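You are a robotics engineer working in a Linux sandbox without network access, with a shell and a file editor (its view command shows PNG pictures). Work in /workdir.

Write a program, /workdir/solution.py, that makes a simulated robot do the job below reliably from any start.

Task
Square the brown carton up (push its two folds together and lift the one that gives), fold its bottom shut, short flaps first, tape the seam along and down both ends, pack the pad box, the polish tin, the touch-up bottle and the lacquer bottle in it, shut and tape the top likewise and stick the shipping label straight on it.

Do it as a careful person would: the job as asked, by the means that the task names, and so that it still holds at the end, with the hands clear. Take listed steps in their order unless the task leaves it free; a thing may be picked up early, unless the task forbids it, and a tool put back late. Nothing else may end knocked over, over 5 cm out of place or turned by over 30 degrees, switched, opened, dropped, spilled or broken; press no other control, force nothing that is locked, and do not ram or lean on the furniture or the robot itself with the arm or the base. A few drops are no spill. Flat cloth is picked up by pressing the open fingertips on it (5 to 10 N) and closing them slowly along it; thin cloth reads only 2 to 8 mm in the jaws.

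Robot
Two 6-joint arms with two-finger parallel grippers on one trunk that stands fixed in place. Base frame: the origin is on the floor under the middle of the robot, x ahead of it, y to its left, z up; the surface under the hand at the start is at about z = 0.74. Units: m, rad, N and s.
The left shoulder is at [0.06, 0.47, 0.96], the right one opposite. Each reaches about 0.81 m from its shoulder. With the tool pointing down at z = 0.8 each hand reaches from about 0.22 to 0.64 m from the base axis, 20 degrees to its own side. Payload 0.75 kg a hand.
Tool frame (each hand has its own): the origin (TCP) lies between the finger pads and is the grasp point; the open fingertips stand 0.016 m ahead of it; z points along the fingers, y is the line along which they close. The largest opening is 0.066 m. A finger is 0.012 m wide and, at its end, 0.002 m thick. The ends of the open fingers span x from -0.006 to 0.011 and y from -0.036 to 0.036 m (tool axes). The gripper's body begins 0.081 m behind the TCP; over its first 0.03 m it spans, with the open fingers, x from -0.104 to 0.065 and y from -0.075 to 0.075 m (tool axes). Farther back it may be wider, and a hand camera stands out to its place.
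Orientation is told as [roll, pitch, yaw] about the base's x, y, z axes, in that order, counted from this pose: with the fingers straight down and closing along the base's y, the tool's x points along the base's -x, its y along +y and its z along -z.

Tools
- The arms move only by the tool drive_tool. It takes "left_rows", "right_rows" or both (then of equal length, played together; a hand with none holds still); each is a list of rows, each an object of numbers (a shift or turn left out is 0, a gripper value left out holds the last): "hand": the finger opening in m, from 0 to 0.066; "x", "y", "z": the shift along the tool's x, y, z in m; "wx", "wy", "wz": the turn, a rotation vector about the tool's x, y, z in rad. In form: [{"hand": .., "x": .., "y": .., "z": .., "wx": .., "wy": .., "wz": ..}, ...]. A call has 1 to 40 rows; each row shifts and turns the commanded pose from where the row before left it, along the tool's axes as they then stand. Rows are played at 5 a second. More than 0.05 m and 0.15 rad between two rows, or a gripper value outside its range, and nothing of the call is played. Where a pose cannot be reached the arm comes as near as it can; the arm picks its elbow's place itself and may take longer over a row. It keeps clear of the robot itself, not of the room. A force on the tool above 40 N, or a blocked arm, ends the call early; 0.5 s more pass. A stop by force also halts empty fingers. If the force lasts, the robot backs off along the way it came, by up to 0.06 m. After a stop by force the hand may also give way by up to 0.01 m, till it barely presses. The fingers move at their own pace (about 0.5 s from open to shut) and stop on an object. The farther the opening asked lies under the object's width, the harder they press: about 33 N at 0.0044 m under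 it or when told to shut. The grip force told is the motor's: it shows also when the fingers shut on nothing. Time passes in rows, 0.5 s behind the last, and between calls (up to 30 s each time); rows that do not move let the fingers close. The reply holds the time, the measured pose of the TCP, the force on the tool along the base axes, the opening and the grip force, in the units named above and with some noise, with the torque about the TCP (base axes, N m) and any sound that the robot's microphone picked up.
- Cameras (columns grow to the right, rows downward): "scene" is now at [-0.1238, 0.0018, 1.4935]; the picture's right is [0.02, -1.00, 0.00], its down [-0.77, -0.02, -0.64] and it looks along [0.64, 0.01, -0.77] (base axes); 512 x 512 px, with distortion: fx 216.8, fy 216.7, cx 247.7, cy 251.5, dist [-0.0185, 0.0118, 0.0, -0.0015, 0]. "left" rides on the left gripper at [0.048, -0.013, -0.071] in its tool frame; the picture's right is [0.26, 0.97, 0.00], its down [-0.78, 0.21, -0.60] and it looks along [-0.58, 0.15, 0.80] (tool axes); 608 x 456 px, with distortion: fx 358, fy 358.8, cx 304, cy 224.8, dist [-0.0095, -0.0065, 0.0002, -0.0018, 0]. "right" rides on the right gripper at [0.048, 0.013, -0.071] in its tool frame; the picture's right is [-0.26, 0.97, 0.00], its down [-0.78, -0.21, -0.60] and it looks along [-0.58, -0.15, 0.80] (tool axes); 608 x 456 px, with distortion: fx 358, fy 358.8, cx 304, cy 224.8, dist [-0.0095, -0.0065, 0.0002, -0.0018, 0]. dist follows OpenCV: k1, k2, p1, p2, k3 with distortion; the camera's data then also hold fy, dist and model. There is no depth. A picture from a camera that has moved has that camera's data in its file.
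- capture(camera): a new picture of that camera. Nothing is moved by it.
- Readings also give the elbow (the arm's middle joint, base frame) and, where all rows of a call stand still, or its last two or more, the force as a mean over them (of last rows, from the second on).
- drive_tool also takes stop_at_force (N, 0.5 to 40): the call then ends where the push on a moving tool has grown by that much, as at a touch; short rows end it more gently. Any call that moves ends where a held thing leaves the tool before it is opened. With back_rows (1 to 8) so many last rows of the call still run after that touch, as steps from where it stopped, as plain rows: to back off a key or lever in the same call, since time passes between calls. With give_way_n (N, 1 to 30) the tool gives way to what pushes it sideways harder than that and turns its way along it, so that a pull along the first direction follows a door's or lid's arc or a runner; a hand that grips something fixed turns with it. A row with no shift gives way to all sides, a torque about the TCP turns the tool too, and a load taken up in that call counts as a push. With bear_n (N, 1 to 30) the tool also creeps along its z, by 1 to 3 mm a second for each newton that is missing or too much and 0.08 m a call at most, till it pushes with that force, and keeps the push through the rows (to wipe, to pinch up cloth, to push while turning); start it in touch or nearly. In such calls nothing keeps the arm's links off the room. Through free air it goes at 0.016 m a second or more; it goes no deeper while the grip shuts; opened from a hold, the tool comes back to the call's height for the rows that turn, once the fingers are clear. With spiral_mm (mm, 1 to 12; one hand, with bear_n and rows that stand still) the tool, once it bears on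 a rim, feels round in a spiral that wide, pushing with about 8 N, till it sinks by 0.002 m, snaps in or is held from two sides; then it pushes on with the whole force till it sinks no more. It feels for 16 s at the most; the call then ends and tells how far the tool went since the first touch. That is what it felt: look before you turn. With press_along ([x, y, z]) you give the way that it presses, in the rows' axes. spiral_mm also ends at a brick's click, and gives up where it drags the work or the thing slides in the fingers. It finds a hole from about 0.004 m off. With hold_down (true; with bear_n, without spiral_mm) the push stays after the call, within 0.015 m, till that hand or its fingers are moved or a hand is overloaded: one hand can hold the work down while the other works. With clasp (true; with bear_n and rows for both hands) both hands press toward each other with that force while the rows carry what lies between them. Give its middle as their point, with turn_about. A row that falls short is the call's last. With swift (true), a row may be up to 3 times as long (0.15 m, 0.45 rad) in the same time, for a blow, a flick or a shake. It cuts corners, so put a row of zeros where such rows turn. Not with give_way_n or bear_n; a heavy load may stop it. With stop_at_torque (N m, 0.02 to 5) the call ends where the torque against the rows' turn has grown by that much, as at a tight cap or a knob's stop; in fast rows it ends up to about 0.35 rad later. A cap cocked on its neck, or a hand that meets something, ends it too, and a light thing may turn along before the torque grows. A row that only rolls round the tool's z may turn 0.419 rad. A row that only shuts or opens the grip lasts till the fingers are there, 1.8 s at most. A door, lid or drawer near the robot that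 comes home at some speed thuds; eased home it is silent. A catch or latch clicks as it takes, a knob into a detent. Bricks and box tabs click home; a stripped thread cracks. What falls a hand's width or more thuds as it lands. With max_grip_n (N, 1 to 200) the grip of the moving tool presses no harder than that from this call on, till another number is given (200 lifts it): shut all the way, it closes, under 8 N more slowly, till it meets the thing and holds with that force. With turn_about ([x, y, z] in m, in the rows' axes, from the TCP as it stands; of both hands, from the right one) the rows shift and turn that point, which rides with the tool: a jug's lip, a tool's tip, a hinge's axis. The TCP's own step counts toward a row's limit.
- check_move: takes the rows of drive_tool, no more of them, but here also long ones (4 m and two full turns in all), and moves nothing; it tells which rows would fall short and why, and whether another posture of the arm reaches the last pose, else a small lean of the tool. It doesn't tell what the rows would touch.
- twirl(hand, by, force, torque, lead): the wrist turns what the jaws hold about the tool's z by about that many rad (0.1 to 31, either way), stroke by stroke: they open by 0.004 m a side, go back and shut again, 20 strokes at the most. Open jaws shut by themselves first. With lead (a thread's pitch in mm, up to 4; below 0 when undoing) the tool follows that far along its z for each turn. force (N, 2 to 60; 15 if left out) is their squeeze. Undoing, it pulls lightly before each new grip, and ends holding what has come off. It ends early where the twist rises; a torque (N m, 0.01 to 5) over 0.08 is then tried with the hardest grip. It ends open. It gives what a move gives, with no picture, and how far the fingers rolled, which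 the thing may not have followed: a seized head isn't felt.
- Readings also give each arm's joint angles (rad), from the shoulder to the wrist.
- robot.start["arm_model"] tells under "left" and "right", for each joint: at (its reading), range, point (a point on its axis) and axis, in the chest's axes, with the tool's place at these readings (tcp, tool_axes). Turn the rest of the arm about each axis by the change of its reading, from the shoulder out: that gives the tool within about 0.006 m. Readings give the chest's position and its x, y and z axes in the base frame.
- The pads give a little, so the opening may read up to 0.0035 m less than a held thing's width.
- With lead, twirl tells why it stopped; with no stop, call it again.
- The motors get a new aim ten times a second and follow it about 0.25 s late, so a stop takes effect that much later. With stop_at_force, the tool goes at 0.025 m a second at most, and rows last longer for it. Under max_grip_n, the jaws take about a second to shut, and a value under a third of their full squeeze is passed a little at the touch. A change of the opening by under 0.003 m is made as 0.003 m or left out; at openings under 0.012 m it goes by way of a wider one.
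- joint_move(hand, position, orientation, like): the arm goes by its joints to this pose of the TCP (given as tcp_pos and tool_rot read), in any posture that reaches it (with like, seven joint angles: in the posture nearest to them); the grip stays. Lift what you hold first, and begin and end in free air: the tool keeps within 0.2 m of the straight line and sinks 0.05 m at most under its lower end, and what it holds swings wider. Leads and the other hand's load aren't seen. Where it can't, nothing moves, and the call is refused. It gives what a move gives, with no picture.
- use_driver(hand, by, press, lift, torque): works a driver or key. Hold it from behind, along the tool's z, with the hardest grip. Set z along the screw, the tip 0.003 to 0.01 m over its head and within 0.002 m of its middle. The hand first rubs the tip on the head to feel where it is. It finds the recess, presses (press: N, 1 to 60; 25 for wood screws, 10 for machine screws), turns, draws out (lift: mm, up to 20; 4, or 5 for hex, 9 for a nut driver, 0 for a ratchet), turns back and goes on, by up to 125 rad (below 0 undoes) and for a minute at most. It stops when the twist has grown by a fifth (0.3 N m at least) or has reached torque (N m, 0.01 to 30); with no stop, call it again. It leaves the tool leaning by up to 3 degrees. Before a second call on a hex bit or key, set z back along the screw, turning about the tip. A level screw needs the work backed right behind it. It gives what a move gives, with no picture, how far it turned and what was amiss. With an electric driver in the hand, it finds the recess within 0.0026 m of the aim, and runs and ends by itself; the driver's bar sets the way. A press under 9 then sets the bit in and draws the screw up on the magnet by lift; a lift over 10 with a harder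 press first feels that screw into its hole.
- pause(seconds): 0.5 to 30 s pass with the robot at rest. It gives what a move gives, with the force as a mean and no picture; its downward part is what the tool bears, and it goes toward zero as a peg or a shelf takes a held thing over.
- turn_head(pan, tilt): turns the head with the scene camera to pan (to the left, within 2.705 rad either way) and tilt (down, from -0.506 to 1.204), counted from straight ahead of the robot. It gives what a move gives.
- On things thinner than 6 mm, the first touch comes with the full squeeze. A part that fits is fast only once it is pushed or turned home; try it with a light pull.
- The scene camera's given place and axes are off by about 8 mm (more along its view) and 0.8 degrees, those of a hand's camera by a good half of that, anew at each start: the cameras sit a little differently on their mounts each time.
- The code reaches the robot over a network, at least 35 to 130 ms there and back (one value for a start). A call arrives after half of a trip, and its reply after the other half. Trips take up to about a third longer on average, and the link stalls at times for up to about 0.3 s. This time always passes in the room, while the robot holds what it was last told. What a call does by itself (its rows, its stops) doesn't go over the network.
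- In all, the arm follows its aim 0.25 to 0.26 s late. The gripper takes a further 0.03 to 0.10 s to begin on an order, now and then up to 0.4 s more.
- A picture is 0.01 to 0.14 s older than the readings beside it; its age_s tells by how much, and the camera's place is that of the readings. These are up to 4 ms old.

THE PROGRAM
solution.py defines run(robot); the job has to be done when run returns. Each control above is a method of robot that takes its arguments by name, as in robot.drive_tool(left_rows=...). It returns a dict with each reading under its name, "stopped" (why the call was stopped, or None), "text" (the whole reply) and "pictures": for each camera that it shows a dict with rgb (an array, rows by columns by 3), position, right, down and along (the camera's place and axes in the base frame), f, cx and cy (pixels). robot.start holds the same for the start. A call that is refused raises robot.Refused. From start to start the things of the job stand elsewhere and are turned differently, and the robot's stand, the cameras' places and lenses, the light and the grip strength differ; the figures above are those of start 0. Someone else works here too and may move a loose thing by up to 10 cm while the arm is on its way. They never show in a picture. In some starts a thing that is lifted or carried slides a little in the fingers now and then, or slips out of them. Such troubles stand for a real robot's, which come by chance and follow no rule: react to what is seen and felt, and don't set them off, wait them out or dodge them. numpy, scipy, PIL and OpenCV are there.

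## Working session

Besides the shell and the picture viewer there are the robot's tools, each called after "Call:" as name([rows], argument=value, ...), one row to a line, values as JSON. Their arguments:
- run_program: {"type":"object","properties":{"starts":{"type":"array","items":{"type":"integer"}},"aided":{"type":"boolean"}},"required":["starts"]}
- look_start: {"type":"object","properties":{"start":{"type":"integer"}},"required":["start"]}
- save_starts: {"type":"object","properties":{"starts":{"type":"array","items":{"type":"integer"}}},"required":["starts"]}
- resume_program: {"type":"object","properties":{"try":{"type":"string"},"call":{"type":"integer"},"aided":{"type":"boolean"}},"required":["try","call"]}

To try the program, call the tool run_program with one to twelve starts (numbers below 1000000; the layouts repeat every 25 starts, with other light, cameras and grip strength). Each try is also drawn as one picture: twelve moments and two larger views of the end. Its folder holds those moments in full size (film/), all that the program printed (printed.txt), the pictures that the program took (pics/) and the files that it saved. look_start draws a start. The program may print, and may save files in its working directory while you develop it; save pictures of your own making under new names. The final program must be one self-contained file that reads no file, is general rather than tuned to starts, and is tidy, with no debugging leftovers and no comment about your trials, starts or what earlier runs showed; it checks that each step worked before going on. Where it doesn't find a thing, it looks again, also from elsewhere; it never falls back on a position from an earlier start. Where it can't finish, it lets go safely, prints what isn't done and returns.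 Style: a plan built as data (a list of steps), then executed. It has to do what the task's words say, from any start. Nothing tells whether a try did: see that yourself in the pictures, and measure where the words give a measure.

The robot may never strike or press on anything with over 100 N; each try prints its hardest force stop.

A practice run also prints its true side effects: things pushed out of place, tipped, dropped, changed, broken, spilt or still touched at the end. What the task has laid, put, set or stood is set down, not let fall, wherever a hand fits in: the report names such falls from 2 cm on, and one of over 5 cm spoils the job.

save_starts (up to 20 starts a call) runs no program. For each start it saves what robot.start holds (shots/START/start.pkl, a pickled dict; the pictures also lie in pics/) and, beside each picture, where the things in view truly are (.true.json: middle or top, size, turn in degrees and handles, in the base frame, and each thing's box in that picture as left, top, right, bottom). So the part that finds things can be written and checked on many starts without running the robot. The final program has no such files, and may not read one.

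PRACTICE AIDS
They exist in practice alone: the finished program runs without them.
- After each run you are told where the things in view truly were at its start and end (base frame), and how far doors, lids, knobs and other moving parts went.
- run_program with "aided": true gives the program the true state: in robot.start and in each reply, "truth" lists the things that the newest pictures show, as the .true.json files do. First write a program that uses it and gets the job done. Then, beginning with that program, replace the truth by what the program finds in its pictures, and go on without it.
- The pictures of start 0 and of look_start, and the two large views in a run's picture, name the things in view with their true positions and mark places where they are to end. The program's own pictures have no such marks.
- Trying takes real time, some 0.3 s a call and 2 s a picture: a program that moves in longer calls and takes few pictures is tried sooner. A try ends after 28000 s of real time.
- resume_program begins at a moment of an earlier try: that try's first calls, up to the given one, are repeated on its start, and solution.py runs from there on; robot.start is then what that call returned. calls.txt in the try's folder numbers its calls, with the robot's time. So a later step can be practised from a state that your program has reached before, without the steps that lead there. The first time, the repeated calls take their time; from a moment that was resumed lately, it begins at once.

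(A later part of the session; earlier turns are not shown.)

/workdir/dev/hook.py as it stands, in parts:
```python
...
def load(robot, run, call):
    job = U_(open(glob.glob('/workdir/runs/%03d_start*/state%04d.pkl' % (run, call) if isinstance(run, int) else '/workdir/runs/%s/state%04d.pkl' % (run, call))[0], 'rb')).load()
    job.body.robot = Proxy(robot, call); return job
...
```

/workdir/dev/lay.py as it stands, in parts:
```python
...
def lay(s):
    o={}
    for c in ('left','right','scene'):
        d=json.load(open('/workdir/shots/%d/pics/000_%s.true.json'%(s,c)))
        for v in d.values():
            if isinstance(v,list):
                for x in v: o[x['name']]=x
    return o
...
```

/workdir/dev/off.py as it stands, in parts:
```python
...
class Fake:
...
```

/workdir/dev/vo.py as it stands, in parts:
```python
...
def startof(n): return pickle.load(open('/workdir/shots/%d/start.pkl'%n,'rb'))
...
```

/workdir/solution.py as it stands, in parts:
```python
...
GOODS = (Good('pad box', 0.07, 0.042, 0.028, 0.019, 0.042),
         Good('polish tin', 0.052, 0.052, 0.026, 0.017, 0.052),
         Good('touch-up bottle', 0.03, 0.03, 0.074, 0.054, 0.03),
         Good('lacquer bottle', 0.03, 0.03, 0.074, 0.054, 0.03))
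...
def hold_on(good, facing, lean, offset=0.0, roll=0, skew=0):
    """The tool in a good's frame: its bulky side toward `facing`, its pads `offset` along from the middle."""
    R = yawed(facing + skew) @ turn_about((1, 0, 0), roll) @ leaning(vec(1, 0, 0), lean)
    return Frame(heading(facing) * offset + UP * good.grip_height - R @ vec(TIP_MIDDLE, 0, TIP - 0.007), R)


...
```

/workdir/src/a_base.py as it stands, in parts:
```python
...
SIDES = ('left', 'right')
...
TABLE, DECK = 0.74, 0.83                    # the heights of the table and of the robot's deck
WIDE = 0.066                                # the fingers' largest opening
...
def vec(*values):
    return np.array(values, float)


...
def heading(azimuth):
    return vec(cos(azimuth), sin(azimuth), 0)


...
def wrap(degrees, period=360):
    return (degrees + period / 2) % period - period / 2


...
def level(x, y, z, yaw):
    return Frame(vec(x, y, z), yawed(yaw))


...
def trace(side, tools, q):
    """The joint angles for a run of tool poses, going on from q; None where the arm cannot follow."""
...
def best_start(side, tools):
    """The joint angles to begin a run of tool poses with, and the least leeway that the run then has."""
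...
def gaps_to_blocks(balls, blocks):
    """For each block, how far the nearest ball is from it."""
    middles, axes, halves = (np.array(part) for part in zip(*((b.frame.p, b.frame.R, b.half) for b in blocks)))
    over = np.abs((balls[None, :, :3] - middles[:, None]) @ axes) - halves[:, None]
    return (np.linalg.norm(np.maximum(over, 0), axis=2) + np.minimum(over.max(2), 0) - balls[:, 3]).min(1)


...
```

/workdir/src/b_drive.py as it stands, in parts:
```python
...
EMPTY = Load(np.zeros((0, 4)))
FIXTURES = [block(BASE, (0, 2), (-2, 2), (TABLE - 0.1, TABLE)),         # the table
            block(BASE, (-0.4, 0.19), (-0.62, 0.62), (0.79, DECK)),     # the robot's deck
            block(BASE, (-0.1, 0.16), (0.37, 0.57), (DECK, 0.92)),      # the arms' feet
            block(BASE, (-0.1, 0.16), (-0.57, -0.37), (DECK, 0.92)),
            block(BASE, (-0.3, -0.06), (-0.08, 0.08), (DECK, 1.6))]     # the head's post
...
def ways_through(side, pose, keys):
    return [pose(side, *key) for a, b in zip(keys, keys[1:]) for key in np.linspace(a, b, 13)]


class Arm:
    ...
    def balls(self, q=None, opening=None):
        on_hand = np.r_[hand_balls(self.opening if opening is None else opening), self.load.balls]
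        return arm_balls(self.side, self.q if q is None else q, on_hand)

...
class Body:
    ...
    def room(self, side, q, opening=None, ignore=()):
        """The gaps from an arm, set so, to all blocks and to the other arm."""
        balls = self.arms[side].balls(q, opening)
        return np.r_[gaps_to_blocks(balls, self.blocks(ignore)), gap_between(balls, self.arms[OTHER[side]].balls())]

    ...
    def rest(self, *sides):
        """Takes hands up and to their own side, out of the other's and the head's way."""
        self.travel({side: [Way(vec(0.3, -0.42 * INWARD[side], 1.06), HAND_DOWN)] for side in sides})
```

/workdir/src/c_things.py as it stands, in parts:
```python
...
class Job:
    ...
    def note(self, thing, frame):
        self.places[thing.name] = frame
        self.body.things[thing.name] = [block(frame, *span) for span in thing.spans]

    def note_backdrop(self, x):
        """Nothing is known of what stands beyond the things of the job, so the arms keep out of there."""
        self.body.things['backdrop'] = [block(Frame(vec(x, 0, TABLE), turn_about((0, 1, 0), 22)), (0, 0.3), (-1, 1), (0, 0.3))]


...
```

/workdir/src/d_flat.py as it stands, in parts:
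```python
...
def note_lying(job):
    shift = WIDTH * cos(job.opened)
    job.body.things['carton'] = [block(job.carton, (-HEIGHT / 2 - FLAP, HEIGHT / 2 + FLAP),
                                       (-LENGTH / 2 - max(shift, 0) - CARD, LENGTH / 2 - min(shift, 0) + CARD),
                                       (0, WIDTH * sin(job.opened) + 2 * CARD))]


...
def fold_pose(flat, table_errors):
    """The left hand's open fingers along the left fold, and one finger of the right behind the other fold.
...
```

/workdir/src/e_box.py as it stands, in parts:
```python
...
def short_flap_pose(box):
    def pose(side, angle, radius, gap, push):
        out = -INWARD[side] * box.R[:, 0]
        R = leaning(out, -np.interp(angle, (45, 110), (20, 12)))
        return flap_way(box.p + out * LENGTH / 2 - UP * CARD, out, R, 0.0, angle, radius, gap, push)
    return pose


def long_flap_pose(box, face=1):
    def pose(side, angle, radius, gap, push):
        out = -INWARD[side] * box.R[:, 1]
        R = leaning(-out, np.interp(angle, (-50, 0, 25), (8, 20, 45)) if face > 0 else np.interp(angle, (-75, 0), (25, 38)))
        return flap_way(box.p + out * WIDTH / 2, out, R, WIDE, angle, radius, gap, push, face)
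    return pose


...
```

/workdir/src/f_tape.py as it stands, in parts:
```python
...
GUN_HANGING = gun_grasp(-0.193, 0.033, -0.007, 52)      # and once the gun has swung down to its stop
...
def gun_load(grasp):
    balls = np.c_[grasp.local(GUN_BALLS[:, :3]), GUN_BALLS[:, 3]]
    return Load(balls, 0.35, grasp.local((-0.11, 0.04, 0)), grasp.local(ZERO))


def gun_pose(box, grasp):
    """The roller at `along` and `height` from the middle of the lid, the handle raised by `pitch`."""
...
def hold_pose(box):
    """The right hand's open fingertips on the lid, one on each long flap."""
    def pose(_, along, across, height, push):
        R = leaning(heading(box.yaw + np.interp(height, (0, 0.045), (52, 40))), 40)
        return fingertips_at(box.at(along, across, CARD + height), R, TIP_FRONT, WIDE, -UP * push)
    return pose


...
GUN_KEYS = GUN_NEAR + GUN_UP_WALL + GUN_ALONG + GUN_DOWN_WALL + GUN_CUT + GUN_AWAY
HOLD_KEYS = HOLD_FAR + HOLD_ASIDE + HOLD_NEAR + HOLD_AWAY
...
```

```bash
cd /workdir && export OMP_NUM_THREADS=1 OPENBLAS_NUM_THREADS=1 && cat dev/lay.py | head -20 && cat dev/off.py && time timeout 570 python dev/sim.py 2>&1 | cut -c1-420
```

```text
import json,glob,numpy as np,cv2
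def lay(s):
    o={}
    for c in ('left','right','scene'):
        d=json.load(open('/workdir/shots/%d/pics/000_%s.true.json'%(s,c)))
        for v in d.values():
            if isinstance(v,list):
                for x in v: o[x['name']]=x
    return o
if __name__=='__main__':
    ims=[]
    for s in range(25):
        o=lay(s); im=np.full((210,345,3),255,np.uint8)
        P=lambda x,y:(int((0.65-y)*300),int((0.85-x)*300))
        def box(c,yaw,x0,x1,y0,y1,col):
            a=np.radians(yaw); R=np.array([[np.cos(a),-np.sin(a)],[np.sin(a),np.cos(a)]])
            cv2.fillPoly(im,[np.array([P(*(c[:2]+R@p)) for p in ([x0,y0],[x1,y0],[x1,y1],[x0,y1])])],col)
        for x in np.arange(.2,.81,.1): cv2.line(im,P(x,.65),P(x,-.5),(230,230,230))
        for y in np.arange(-.5,.61,.1): cv2.line(im,P(.15,y),P(.85,y),(230,230,230) if abs(y)>.01 else (150,150,150))
        for n,x in o.items():
# offline: exec src + hook, fake kinematic robot
import glob
for f in sorted(glob.glob('/workdir/src/*.py'))+['/workdir/dev/hook.py']: exec(compile(open(f).read(),f,'exec'))
exec(open('/workdir/dev/lay.py').read().split("if __name__")[0])
class Fake:
    class Refused(Exception): pass
    def __init__(s,start):
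        s.start=start; s.r={k:v for k,v in start.items() if k!='pictures'}; s.t=0; s.held={}
        s.T={h:Arm.read_tool(type('a',(),{'side':h}),start) for h in SIDES}; s.q={h:np.delete(vec(*start[h+'_joint angles']),2) for h in SIDES}
    def rep(s):
        r=dict(s.r); r['stopped']=None; r['text']=''; r['time']=s.t
        for h in SIDES:
            r[h+'_tcp_pos']=s.T[h].p.tolist(); r[h+'_tool_rot']=Rotation.from_matrix(s.T[h].R@HAND_DOWN).as_euler('xyz').tolist(); r[h+'_joint angles']=np.insert(s.q[h],2,0).tolist()
        return r
    def drive_tool(s,left_rows=(),right_rows=(),**k):
        for h,rows in (('left',left_rows),('right',right_rows)):
            assert len(rows)<=40
            for r in rows:
                d=vec(*[r.get(a,0) for a in 'xyz']); w=vec(*[r.get('w'+a,0) for a in 'xyz']); assert norm(d)<=.05 and norm(w)<=.15
                s.T[h]=s.T[h]*Frame(d,turn(w)); q=joints_near(h,s.T[h],s.q[h])
                if q is None: print('FAKE out of reach',h)
                else: s.q[h]=q
                if 'hand' in r: s.r[h+'_opening']=max(r['hand'],s.held.get(h,0))
        s.t+=max(len(left_rows),len(right_rows))/5+.6; return s.rep()
    def joint_move(s,hand,position,orientation,like):
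        s.T[hand]=Frame(vec(*position),Rotation.from_euler('xyz',orientation).as_matrix()@HAND_DOWN); s.q[hand]=joints_near(hand,s.T[hand],np.delete(like,2)); s.t+=1; return s.rep()
    def pause(s,seconds): s.t+=seconds; return s.rep()
    def turn_head(s,pan,tilt): return s.rep()
    def capture(s,camera): return {'pictures':{camera:None}}
def startof(n): return pickle.load(open('/workdir/shots/%d/start.pkl'%n,'rb'))
 0 t=1243 cpu=9 tou:r9 pol:r9 pad:r19 lac:r39 pinch25/0  | 20stick_labe/l/label=-54
 1 t=1242 cpu=9 pol:r9 tou:r9 lac:r9 pad:r50 pinch25/0  | 20stick_labe/l/label=-56
 2 t=1240 cpu=10 pol:r9 lac:r9 pad:r19 tou:r29 pinch25/0  | 20stick_labe/l/label=-54
 3 t=278 cpu=2 pol:r29 tou:l19 tou:r19 pad:l12 pad:r29 FAIL 2set_goods_: the lacquer bottle is out of reach @set_goods_aside:156 | 
 4 t=1270 cpu=9 pol:r9 lac:r9 tou:r19 pad:l50 pad:r19 pinch25/0  | 20stick_labe/l/label=-55
 5 t=1294 cpu=11 lac:r9 pol:r9 pad:r39 tou:l9 tou:r9 pinch25/0  | 20stick_labe/l/label=-56
 6 t=1248 cpu=10 pol:r9 tou:r9 lac:r9 pad:r30 pinch46/0  | 20stick_labe/l/label=-55
 7 t=1300 cpu=11 pol:r9 tou:r9 pad:r18 lac:l29 lac:r9 pinch25/0  | 3drag_carto/l/deck=-18 20stick_labe/l/label=-54
 8 t=220 cpu=2 pad:r19 tou:r9 pol:r29 FAIL 2set_goods_: the lacquer bottle is out of reach @set_goods_aside:156 | 
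 9 t=1229 cpu=11 pad:r0 lac:r9 pol:r9 tou:r19 pinch25/0  | 4square_car/l/tape g=-10 5stand_cart/l/tape g=0 11turn_box_o/l/tape g=-26 20stick_labe/l/label=-55
10 t=216 cpu=2 pad:r7 tou:r9 lac:r9 FAIL 2set_goods_: the polish tin is out of reach @set_goods_aside:156 | 
11 t=1240 cpu=10 tou:r9 lac:r9 pol:r19 pad:r30 pinch25/0  | 4square_car/l/tape g=-10 5stand_cart/l/tape g=0 11turn_box_o/l/tape g=-26 20stick_labe/l/label=-55
12 t=1237 cpu=10 pol:r9 lac:r9 tou:r9 pad:r19 pinch25/0  | 11turn_box_o/l/tape g=-4 20stick_labe/l/label=-55
13 t=1283 cpu=10 pad:r0 pol:r9 lac:r19 tou:l9 tou:r19 pinch25/0  | 20stick_labe/l/label=-56
14 t=1243 cpu=10 lac:r9 pad:r0 tou:r9 pol:r9 pinch25/0  | 11turn_box_o/l/tape g=2 20stick_labe/l/label=-55
15 t=1238 cpu=9 lac:r9 pol:r19 pad:r29 tou:r39 pinch25/0  | 20stick_labe/l/label=-56
16 t=227 cpu=2 pad:r0 tou:r29 lac:r39 FAIL 2set_goods_: the polish tin is out of reach @set_goods_aside:156 | 
17 t=1287 cpu=12 pol:r9 tou:r9 lac:r59 pad:l50 pad:r0 pinch25/0  | 20stick_labe/l/label=-56
18 t=1167 cpu=12 pad:r0 tou:r9 lac:r9 pol:r9 FAIL 20stick_labe: the label is out of reach @stick_label:99>peel_label:35>pp:30 | 19tape_seam/l/label=-5
19 t=1264 cpu=10 pol:r9 pad:r19 lac:r19 tou:l9 tou:r9 pinch25/0  | 20stick_labe/l/label=-55
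20 t=1244 cpu=10 pol:r9 lac:r9 pad:r9 tou:r29 pinch25/0  | 20stick_labe/l/label=-56
21 t=1267 cpu=11 pad:r0 pol:r9 tou:r9 lac:r50 pinch25/0  | 20stick_labe/l/label=-54
22 t=1240 cpu=10 tou:r9 pad:r0 lac:r19 pol:r29 pinch25/0  | 4square_car/l/tape g=-10 5stand_cart/l/tape g=0 11turn_box_o/l/tape g=-26 20stick_labe/l/label=-55
23 t=1285 cpu=10 tou:r9 pad:r0 lac:r9 pol:l9 pol:r9 pinch25/0  | 20stick_labe/l/label=-56
24 t=1259 cpu=11 pad:r0 tou:r9 lac:r9 pol:l19 pol:r9 pinch25/0  | 20stick_labe/l/label=-56
real	2m1.479s
user	3m52.231s
sys	0m0.431s
```

```bash
cd /workdir && cat > /tmp/l.py <<'E'
exec(open('/workdir/dev/lay.py').read().split("if __name__")[0])
import pickle
L=pickle.load(open('/workdir/dev/leaf.pkl','rb'))
for n in range(25):
    o=lay(n); s='%2d'%n
    for k in ('red tape gun','shipping label','brown carton back wall','pad box','polish tin','touch-up bottle','lacquer bottle'):
        x=o.get(k); s+=' | %s'%('%.2f %5.2f %4d'%(*x['centre'][:2],x['yaw']) if x else ' '*15)
    print(s,'| leaf %.2f %.2f %d'%(*L[n][0][:2],L[n][1]))
print(set(k for n in range(25) for k in lay(n) if 'carton' not in k))
E
python /tmp/l.py
```

```text
Traceback (most recent call last):
  File "/tmp/l.py", line 7, in <module>
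    x=o.get(k); s+=' | %s'%('%.2f %5.2f %4d'%(*x['centre'][:2],x['yaw']) if x else ' '*15)
                                                               ~^^^^^^^
KeyError: 'yaw'
```

```bash
cd /workdir && sed -i "s/x\['yaw'\]) if x/x.get('yaw',0)) if x/" /tmp/l.py && python /tmp/l.py
```

```text
 0 |                 | 0.55  0.19  -81 | 0.32 -0.04    0 | 0.52 -0.04   75 | 0.54 -0.18  131 | 0.37 -0.22   67 | 0.52  0.08  141 | leaf 0.70 -0.05 -7
 1 | 0.41  0.38    2 | 0.58  0.24  -90 | 0.36  0.01    0 | 0.60  0.06   46 | 0.44 -0.23   12 | 0.60 -0.30  -30 | 0.61 -0.20 -174 | leaf 0.72 0.09 -1
 2 | 0.41  0.42   -5 | 0.58  0.23  -75 | 0.31 -0.05    0 | 0.60 -0.13 -170 | 0.48 -0.24    7 | 0.59 -0.03   13 | 0.53 -0.05 -132 | leaf 0.73 0.07 1
 3 | 0.43  0.53   -3 | 0.60  0.34  -78 | 0.45  0.04    0 | 0.62  0.20 -136 | 0.64 -0.12 -149 | 0.63  0.12  172 | 0.72  0.24  172 | leaf 0.78 0.25 1
 4 |                 | 0.64  0.22  -72 | 0.43  0.04    0 | 0.66  0.11   16 | 0.47 -0.13  111 | 0.58 -0.07   57 | 0.61 -0.22 -180 | leaf 0.78 0.09 -3
 5 | 0.41  0.38    2 | 0.54  0.24  -92 | 0.31 -0.04    0 | 0.57  0.01 -117 | 0.48 -0.11 -166 | 0.56  0.12   62 | 0.50 -0.20  -92 | leaf 0.52 0.09 -12
 6 |                 | 0.54  0.10  -78 | 0.33 -0.06    0 | 0.58 -0.07  -78 | 0.52 -0.17  170 | 0.58 -0.26 -125 | 0.50 -0.05   -3 | leaf 0.56 0.05 9
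 7 | 0.41  0.43    6 | 0.52  0.24  -67 | 0.34  0.02    0 | 0.61 -0.12  127 | 0.42 -0.23   91 | 0.42 -0.12   38 | 0.62  0.10  -42 | leaf 0.67 -0.01 -3
 8 | 0.41  0.38    2 | 0.58  0.24  -90 | 0.36  0.01    0 | 0.48 -0.17 -108 | 0.62 -0.09 -137 | 0.55 -0.19  -20 | 0.66  0.13  110 | leaf 0.72 0.06 0
 9 | 0.41  0.28    2 | 0.58  0.14  -90 | 0.36 -0.10    0 | 0.41 -0.25 -169 | 0.62 -0.27  -21 | 0.60 -0.12 -132 | 0.52 -0.30   28 | leaf 0.73 -0.03 -1
10 |                 | 0.58  0.24  -90 | 0.36  0.01    0 | 0.40 -0.12  180 | 0.57  0.14   -1 | 0.57 -0.30   51 | 0.54 -0.13  -23 | leaf 0.72 0.07 -2
11 | 0.41  0.28    2 | 0.58  0.14  -90 | 0.36 -0.10    0 | 0.57 -0.04  166 | 0.64 -0.18   14 | 0.45 -0.25  166 | 0.53 -0.29  -30 | leaf 0.72 -0.04 0
12 | 0.42  0.30    4 | 0.62  0.19  -90 | 0.34 -0.10    0 | 0.56 -0.09   87 | 0.44 -0.28   48 | 0.60 -0.20  -90 | 0.54 -0.29  -31 | leaf 0.80 0.01 6
13 |                 | 0.57  0.24  -88 | 0.38  0.09    0 | 0.36 -0.25  100 | 0.43 -0.12  -12 | 0.55  0.13  -47 | 0.58 -0.07   48 | leaf 0.57 0.09 -6
14 | 0.41  0.33    2 | 0.58  0.19  -90 | 0.36 -0.04    0 | 0.49 -0.34   94 | 0.57 -0.11   43 | 0.61 -0.28   -2 | 0.42 -0.25    0 | leaf 0.72 0.02 0
15 | 0.46  0.38    2 | 0.63  0.24  -90 | 0.41 -0.02    0 | 0.62 -0.12 -173 | 0.66 -0.19    7 | 0.57  0.02  -15 | 0.48 -0.18  155 | leaf 0.77 0.07 -1
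16 | 0.41  0.43    2 | 0.58  0.29  -90 | 0.36  0.06    0 | 0.53 -0.13 -103 | 0.66  0.15  105 | 0.62 -0.08  116 | 0.56  0.03  126 | leaf 0.72 0.11 0
17 | 0.41  0.38    2 | 0.58  0.24  -90 | 0.36  0.01    0 | 0.61  0.04  -83 | 0.46 -0.14  115 | 0.61 -0.20   51 | 0.53  0.12 -103 | leaf 0.72 0.06 -1
18 | 0.46  0.33    7 | 0.51  0.11  -50 | 0.33 -0.10    0 | 0.36 -0.31  -85 | 0.54 -0.15   80 | 0.46 -0.23   57 | 0.53 -0.32  167 | leaf 0.72 -0.07 3
19 | 0.44  0.41    6 | 0.64  0.27  -83 | 0.38  0.04    0 | 0.53 -0.11   66 | 0.60 -0.24    9 | 0.60  0.16   23 | 0.60 -0.13 -151 | leaf 0.79 0.05 3
20 | 0.43  0.38   -1 | 0.55  0.23  -91 | 0.31 -0.07    0 | 0.55 -0.10 -172 | 0.48 -0.30  114 | 0.51  0.03  138 | 0.51 -0.18  -91 | leaf 0.72 0.01 1
21 |                 | 0.57  0.22  -82 | 0.39  0.03    0 | 0.33 -0.16   88 | 0.45 -0.30   80 | 0.51 -0.30  173 | 0.59  0.05  121 | leaf 0.69 0.18 0
22 | 0.41  0.28    2 | 0.58  0.14  -90 | 0.36 -0.10    0 | 0.51 -0.32  171 | 0.65 -0.15  -68 | 0.42 -0.22  -90 | 0.54 -0.02  153 | leaf 0.72 -0.12 -3
23 | 0.41  0.38    2 | 0.58  0.24  -90 | 0.36  0.01    0 | 0.55 -0.22  161 | 0.55  0.08  136 | 0.42 -0.20   52 | 0.52 -0.05  -15 | leaf 0.72 -0.03 0
24 | 0.44  0.38   -3 | 0.54  0.22  -92 | 0.32 -0.11    0 | 0.41 -0.27   58 | 0.57  0.07   89 | 0.51 -0.17   64 | 0.51 -0.08  110 | leaf 0.71 0.16 8
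{'label feeder', 'lacquer bottle', 'polish tin', 'touch-up bottle', 'red tape gun', 'pad box', 'shipping label'}
```

```bash
cd /workdir && export OMP_NUM_THREADS=1 OPENBLAS_NUM_THREADS=1 && cat > /tmp/d.py <<'E'
import sys; sys.argv=sys.argv[:1]
exec(open('/workdir/dev/sim.py').read().split("if __name__")[0])
print(lay(10)['label feeder'],lay(10)['shipping label'])
def setup(n):
    o=lay(n); F=Fake(startof(n)); job=Job(F); b=job.body
    for g in GOODS: job.note(g,level(*o[g.name]['centre'][:2],TABLE,o[g.name]['yaw']))
    x=o.get('red tape gun',dict(centre=[.41,.38,.769],yaw=2)); job.note(GUN,level(*x['centre'],x['yaw'])*level(.1415,-.0505,0,0))
    x=o['shipping label']; job.note(LABEL,level(*x['centre'],x['yaw']+90))
    yaw=o['brown carton inside']['yaw']+90; p=vec(*o['brown carton back wall']['centre'])+heading(yaw+90)*.14; job.carton=level(p[0],p[1],TABLE,yaw); note_lying(job)
    job.note_backdrop(max([job.places[LABEL.name].p[0]+.12]+[job.places[g.name].p[0]+.045 for g in GOODS])); b.rest(*SIDES)
    return job
if __name__=='__main__':
  for n,g in ((3,LACQUER),(8,LACQUER),(10,TIN),(16,TIN)):
    job=setup(n); b=job.body
    for o in GOODS:
        if o is not g: del b.things[o.name]
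    names=['table','deck','f','f','post']+[k for k,bs in b.things.items() if k!=g.name for _ in bs]+['arm']
    res=[]
    for lean in range(-70,71,10):
      for roll in (0,-15,15,-30,30):
        for facing in range(0,360,15):
            tool=job.places[g.name]*hold_on(g,facing,lean,0,roll)
            q,least=best_start('left',[tool])
            if least>.035:
                r=b.room('left',q,WIDE,[g.name]); hand=b.arms['left'].balls(q)[8:]
                res.append((round(min(r[1:].min(),(hand[:,2]-hand[:,3]).min()-TABLE)*1e3),names[1+r[1:].argmin()],lean,roll,round(wrap(facing+job.places[g.name].yaw)),round(least,2)))
    print(n,job.places[g.name].p,job.places['label'].p); 
    print('  roll0+',sorted([r for r in res if r[3]==0 and r[2]>0],reverse=True)[:4]); print('  roll0-',sorted([r for r in res if r[3]==0 and r[2]<=0],reverse=True)[:4]); print('  any',sorted(res,reverse=True)[:4])
E
python /tmp/d.py
```

```text
Traceback (most recent call last):
  File "/tmp/d.py", line 2, in <module>
    exec(open('/workdir/dev/sim.py').read().split("if __name__")[0])
    ~~~~^^^^^^^^^^^^^^^^^^^^^^^^^^^^^^^^^^^^^^^^^^^^^^^^^^^^^^^^^^^^
  File "<string>", line 4
    exec(open('/workdir/dev/lay.py').read().split("
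                                                  ^
SyntaxError: unterminated string literal (detected at line 4)
```

Call:
look_start(start=3)

```text
time: 0.0
left_tcp_pos: [0.3791, 0.3563, 1.0028]
left_tool_rot: [0.003, 0.014, 0.0]
left_ft_force: [-0.2, 0.1, -0.5]
left_ft_torque: [-0.02, -0.07, 0.02]
left_opening: 0.066
left_grip_force: 0.0
left_joint angles: [0.342, -0.038, 0.0, 1.81, 0.002, 1.386, 0.34]
left_elbow: [0.105, 0.454, 1.2621]
right_tcp_pos: [0.3518, -0.0138, 0.9649]
right_tool_rot: [-0.014, 0.007, 0.005]
right_ft_force: [-1.2, -0.3, 0.3]
right_ft_torque: [-0.02, 0.02, 0.02]
right_opening: 0.066
right_grip_force: 0.1
right_joint angles: [1.002, 0.735, 0.0, 0.763, -0.002, 1.662, 0.997]
right_elbow: [0.192, -0.2629, 1.1431]
chest position: [0.0001, -0.0001, 0.96]
chest axes: [[1.0, 0.0004, 0.0], [-0.0004, 1.0, 0.0], [0.0, 0.0, 1.0]]
head pan, tilt: [0.096, 0.714]
pictures: runs/070_start3/pics/000_scene.png, runs/070_start3/pics/000_right.png, runs/070_start3/pics/000_left.png
```

```bash
cd /workdir && export OMP_NUM_THREADS=1 OPENBLAS_NUM_THREADS=1 && sed -i "s|split(\"if __name__\")\[0\])$|split('\\\\nif __name__')[0])|" /tmp/d.py && head -2 /tmp/d.py && python /tmp/d.py
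```

```text
import sys; sys.argv=sys.argv[:1]
exec(open('/workdir/dev/sim.py').read().split('\nif __name__')[0])Traceback (most recent call last):
  File "/tmp/d.py", line 3, in <module>
    print(lay(10)['label feeder'],lay(10)['shipping label'])
          ~~~~~~~^^^^^^^^^^^^^^^^
KeyError: 'label feeder'
```

View /workdir/runs/070_start3/pics/000_scene.png

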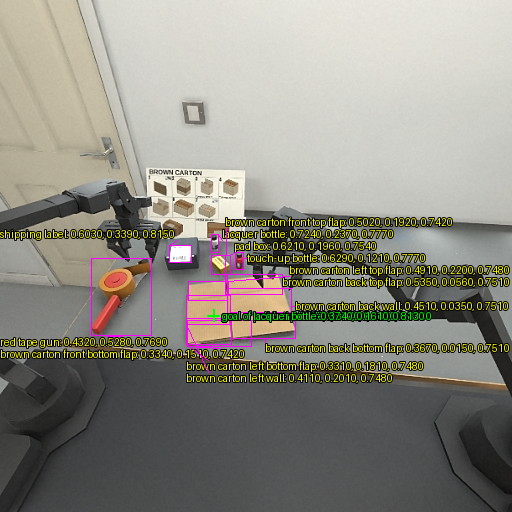

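```bash
cd /workdir && export OMP_NUM_THREADS=1 OPENBLAS_NUM_THREADS=1 && sed -i "3s/.*/print([lay(n)['label feeder'] for n in range(25) if 'label feeder' in lay(n)][:2])/" /tmp/d.py && python /tmp/d.py | sed 's/np.float64//g'
```

```text
[{'name': 'label feeder', 'centre': [0.592, 0.192, 0.777], 'size': [0.12, 0.118, 0.075], 'yaw': -81.0, 'tilt': 0, 'foot_top_z': [0.74, 0.815], 'box': [191, 216, 220, 241]}, {'name': 'label feeder', 'centre': [0.574, 0.111, 0.777], 'size': [0.12, 0.118, 0.075], 'yaw': -78.0, 'tilt': 0, 'foot_top_z': [0.74, 0.815], 'box': [184, 218, 222, 257]}]
3 [0.724 0.237 0.74 ] [0.603 0.339 0.815]
  roll0+ [(3, 'label', 40, 0, 7, 0.09), (0, 'label', 50, 0, 7, 0.15), (-1, 'label', 40, 0, -8, 0.16), (-5, 'label', 60, 0, 7, 0.16)]
  roll0- [(5, 'label', -40, 0, -173, 0.09), (1, 'label', -50, 0, -173, 0.16), (-9, 'label', -40, 0, 172, 0.17), (-9, 'label', -60, 0, -173, 0.16)]
  any [(22, 'label', 10, 30, -83, 0.05), (18, 'label', -10, -30, 97, 0.05), (16, 'label', -20, -30, 127, 0.08), (16, 'label', -20, -30, 112, 0.13)]
8 [0.66  0.127 0.74 ] [0.576 0.24  0.815]
  roll0+ [(-1, 'label', 30, 0, -10, 0.06), (-2, 'label', 40, 0, 5, 0.09), (-2, 'label', 30, 0, -25, 0.11), (-2, 'label', 30, 0, -40, 0.1)]
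  roll0- [(1, 'label', -30, 0, 140, 0.11), (0, 'label', -30, 0, 170, 0.07), (0, 'label', -30, 0, 155, 0.04), (-1, 'label', -40, 0, -175, 0.1)]
  any [(22, 'label', 10, 30, -85, 0.11), (20, 'label', -10, -30, 95, 0.12), (19, 'label', 0, 30, -100, 0.07), (16, 'label', -20, -30, 125, 0.1)]
10 [0.572 0.136 0.74 ] [0.576 0.24  0.815]
  roll0+ [(4, 'label', 40, 0, 29, 0.15), (4, 'label', 30, 0, 29, 0.15), (4, 'label', 20, 0, 29, 0.12), (3, 'carton', 50, 0, 29, 0.12)]
  roll0- [(5, 'label', -10, 0, 89, 0.06), (4, 'label', -40, 0, -151, 0.15), (3, 'label', -30, 0, -151, 0.15), (0, 'label', -20, 0, -151, 0.12)]
  any [(32, 'label', 10, -15, 89, 0.08), (28, 'label', 10, -15, 74, 0.17), (28, 'f', 20, -15, 74, 0.06), (22, 'carton', 10, -30, 104, 0.12)]
16 [0.664 0.154 0.74 ] [0.576 0.29  0.815]
  roll0+ [(1, 'label', 40, 0, 0, 0.12), (-4, 'label', 50, 0, 0, 0.15), (-5, 'label', 30, 0, -15, 0.09), (-8, 'label', 60, 0, 0, 0.14)]
  roll0- [(1, 'label', -40, 0, -180, 0.13), (-5, 'label', -50, 0, -180, 0.15), (-7, 'label', -30, 0, 165, 0.1), (-10, 'label', -40, 0, 165, 0.19)]
  any [(28, 'label', 30, 30, -30, 0.04), (25, 'f', 40, -30, 45, 0.04), (23, 'backdrop', 20, -30, 60, 0.05), (22, 'label', -20, 30, -120, 0.05)]
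```

```bash
cd /workdir && export OMP_NUM_THREADS=1 OPENBLAS_NUM_THREADS=1 && sed -i "3d; s/for roll in (0,-15,15,-30,30)/for roll in (0,-8,8)/; s/range(0,360,15)/range(0,360,5)/; s/range(-70,71,10)/range(0,71,5)/; s/q,WIDE,/q,min(WIDE,g.size+.026),/; s/; print('  roll0-'.*reverse=True)\[:4\]); print/; print/" /tmp/d.py && python /tmp/d.py | sed 's/np.float64//g'
```

```text
3 [0.724 0.237 0.74 ] [0.603 0.339 0.815]
  roll0+ [(11, 'label', 50, 0, 17, 0.06), (9, 'label', 55, 0, 17, 0.08), (9, 'label', 40, 0, 12, 0.04), (8, 'label', 50, 0, 12, 0.11)]
  any [(13, 'label', 50, 8, 12, 0.04), (12, 'label', 55, 8, 12, 0.07), (12, 'label', 45, 8, 7, 0.06), (12, 'label', 40, 8, 2, 0.05)]
8 [0.66  0.127 0.74 ] [0.576 0.24  0.815]
  roll0+ [(6, 'label', 55, 0, 15, 0.04), (3, 'label', 45, 0, 10, 0.07), (2, 'label', 60, 0, 10, 0.09), (2, 'label', 55, 0, 10, 0.1)]
  any [(7, 'label', 30, 8, -55, 0.12), (7, 'label', 30, 8, -60, 0.1), (7, 'label', 30, 8, -65, 0.07), (6, 'label', 60, 8, 10, 0.04)]
10 [0.572 0.136 0.74 ] [0.576 0.24  0.815]
  roll0+ [(8, 'label', 35, 0, 39, 0.04), (8, 'label', 30, 0, 39, 0.05), (8, 'label', 25, 0, 39, 0.05), (8, 'label', 20, 0, 39, 0.04)]
  any [(28, 'label', 5, -8, 84, 0.05), (27, 'label', 5, -8, 79, 0.07), (25, 'label', 10, -8, 69, 0.06), (23, 'label', 15, -8, 64, 0.05)]
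16 [0.664 0.154 0.74 ] [0.576 0.29  0.815]
  roll0+ [(10, 'label', 45, 0, 10, 0.07), (10, 'label', 40, 0, 10, 0.05), (9, 'label', 50, 0, 10, 0.08), (5, 'label', 55, 0, 10, 0.08)]
  any [(14, 'label', 50, -8, 20, 0.05), (14, 'label', 45, 8, 5, 0.04), (13, 'label', 50, 8, 5, 0.06), (13, 'label', 45, -8, 20, 0.05)]
```

```bash
cd /workdir && export OMP_NUM_THREADS=1 OPENBLAS_NUM_THREADS=1 && cat > /tmp/e.py <<'E'
import sys; sys.argv=sys.argv[:1]
exec(open('/workdir/dev/sim.py').read().split('\nif __name__')[0])
job=Job(Fake(startof(1))); b=job.body
def ev(side,pose,keys,load=EMPTY):
    ways=ways_through(side,pose,keys); q,l=best_start(side,ways)
    if q is None: return ' --- '
    t=trace(side,ways,q); b.arms[side].load=load
    g=min(gaps_to_blocks(b.arms[side].balls(q),FIXTURES[1:2]).min() for q in t[::3]); b.arms[side].load=EMPTY
    return '%2d/%2d/%2d'%(l*100,min(abs(q[4]) for q in t)*100,min(g*1e3,99))
print('leeway/wrist/deck: gun hold shortL shortR longL longR flareL flareR')
for z,x,yaw in ((.8425,.35,42),(.9115,.345,41)):
  for y in (.015,.003,-.015,-.03,-.045,-.06):
    box=level(x,y,z,yaw)
    print(z,y,ev('left',gun_pose(box,GUN_HANGING),GUN_KEYS,gun_load(GUN_HANGING)),ev('right',hold_pose(box),HOLD_KEYS),
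      *[ev(s,short_flap_pose(box),[(0,.07,.025,0),(45,.057,0,0),(90,.05,0,0),(149,.047,0,0)]) for s in SIDES],
      *[ev(s,long_flap_pose(box),[(-45,.095,.02,0),(-60,.075,.01,0),(-35,.045,0,0),(0,.045,0,0),(30,.045,0,0),(90,.045,0,0),(30,.06,.03,0)]) for s in SIDES],
      *[ev(s,long_flap_pose(box,-1),[(0,.1,.02,0),(0,.055,.02,0),(-72,.05,0,0),(-30,.085,.04,0)]) for s in SIDES],
      *[ev(s,cage_way,[(*box.p,yaw,.03,.05),(*box.p,yaw,0,0)]) for s in SIDES],sep='  ')
for y in (-.04,-.06,-.08,-.1,-.13):
    print(y,*[ev(s,clasp_way,[(.36,y,.843,90,180,.035,0),(.36,y,.882,90,180,0,0),(.36,y,.882,90,0,0,0),(.36,y,.8115,90,0,0,0),(.36,y,.84,90,0,.035,0)]) for s in SIDES],
      *[ev(s,fold_pose(level(.36,y,TABLE,0),dict.fromkeys(SIDES,0)),[(2,.015,.05,0),(2,0,0,0),(80,0,0,0)]+[(135,0,0,0)]*(s=='right')) for s in SIDES],
      *[ev(s,cage_way,[(.36,y,z,90,.03,.05),(.36,y,z,93.5,0,0)]) for s in SIDES for z in (.8425,.9115)],sep='  ')
E
python /tmp/e.py
```

```text
leeway/wrist/deck: gun hold shortL shortR longL longR flareL flareR
0.8425  0.015  53/75/13  45/46/82  43/119/99  32/78/55  86/17/49  38/131/99  99/34/62  45/137/99  85/46/99  79/65/90
0.8425  0.003  52/76/13  48/46/82  39/122/99  31/75/55  84/18/49  41/130/99  98/35/62  48/135/99  83/46/99  81/66/90
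0.8425  -0.015  50/77/13  52/47/82  34/126/99  29/71/55  80/20/49  45/129/99  93/38/62  52/133/99  80/45/99  84/66/90
0.8425  -0.03  37/78/13  56/47/82  29/131/99  28/69/55  77/22/49  48/128/99  90/41/62  55/132/99  78/45/99  86/67/90
0.8425  -0.045  11/79/13  59/48/82  13/136/99  26/66/55  73/24/49  51/126/99  86/44/62  58/131/99  75/44/99  88/68/90
0.8425  -0.06   ---   62/49/82   ---   24/63/55  70/26/49  53/124/99  82/46/62  60/130/99  73/45/99  90/69/90
0.9115  0.015  50/97/43  56/60/99  38/136/99  33/95/92  102/25/99  50/139/99  108/53/99  47/150/99  100/61/99  96/76/99
0.9115  0.003  37/97/43  59/60/99  28/138/99  32/93/92  99/27/99  53/138/99  110/55/99  54/149/99  98/60/99  98/76/99
0.9115  -0.015   7/98/43  64/60/99   2/143/99  31/90/92  95/29/99  57/138/99  105/57/99  56/147/99  95/60/99  101/77/99
0.9115  -0.03   ---   67/60/99   ---   29/88/92  91/32/99  60/137/99  101/59/99  57/146/99  92/59/99  103/78/99
0.9115  -0.045   ---   71/61/99   ---   27/85/92  87/35/99  62/137/99  96/61/99  57/145/99  89/59/99  101/80/99
0.9115  -0.06   ---   74/62/99   ---   25/83/92  83/37/99  62/137/99  92/64/99  58/144/99  86/60/99  99/81/99
-0.04  20/118/87  13/130/88  52/46/88  68/51/99  79/50/21  94/64/88  28/157/99  33/171/99
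-0.06  23/115/88  12/132/87  50/46/88  73/52/99  75/53/21  88/67/88  33/155/99  36/169/99
-0.08  25/112/88  10/135/88  47/46/88  77/54/99  70/56/21  83/70/88  36/154/99  38/168/99
-0.1  27/108/88   9/137/87  43/46/88  81/55/99  65/59/21  78/74/88  39/152/99  39/167/99
-0.13  31/103/88   8/141/88  36/46/88  81/57/99  57/64/21  69/79/88  43/151/99  40/165/99
```

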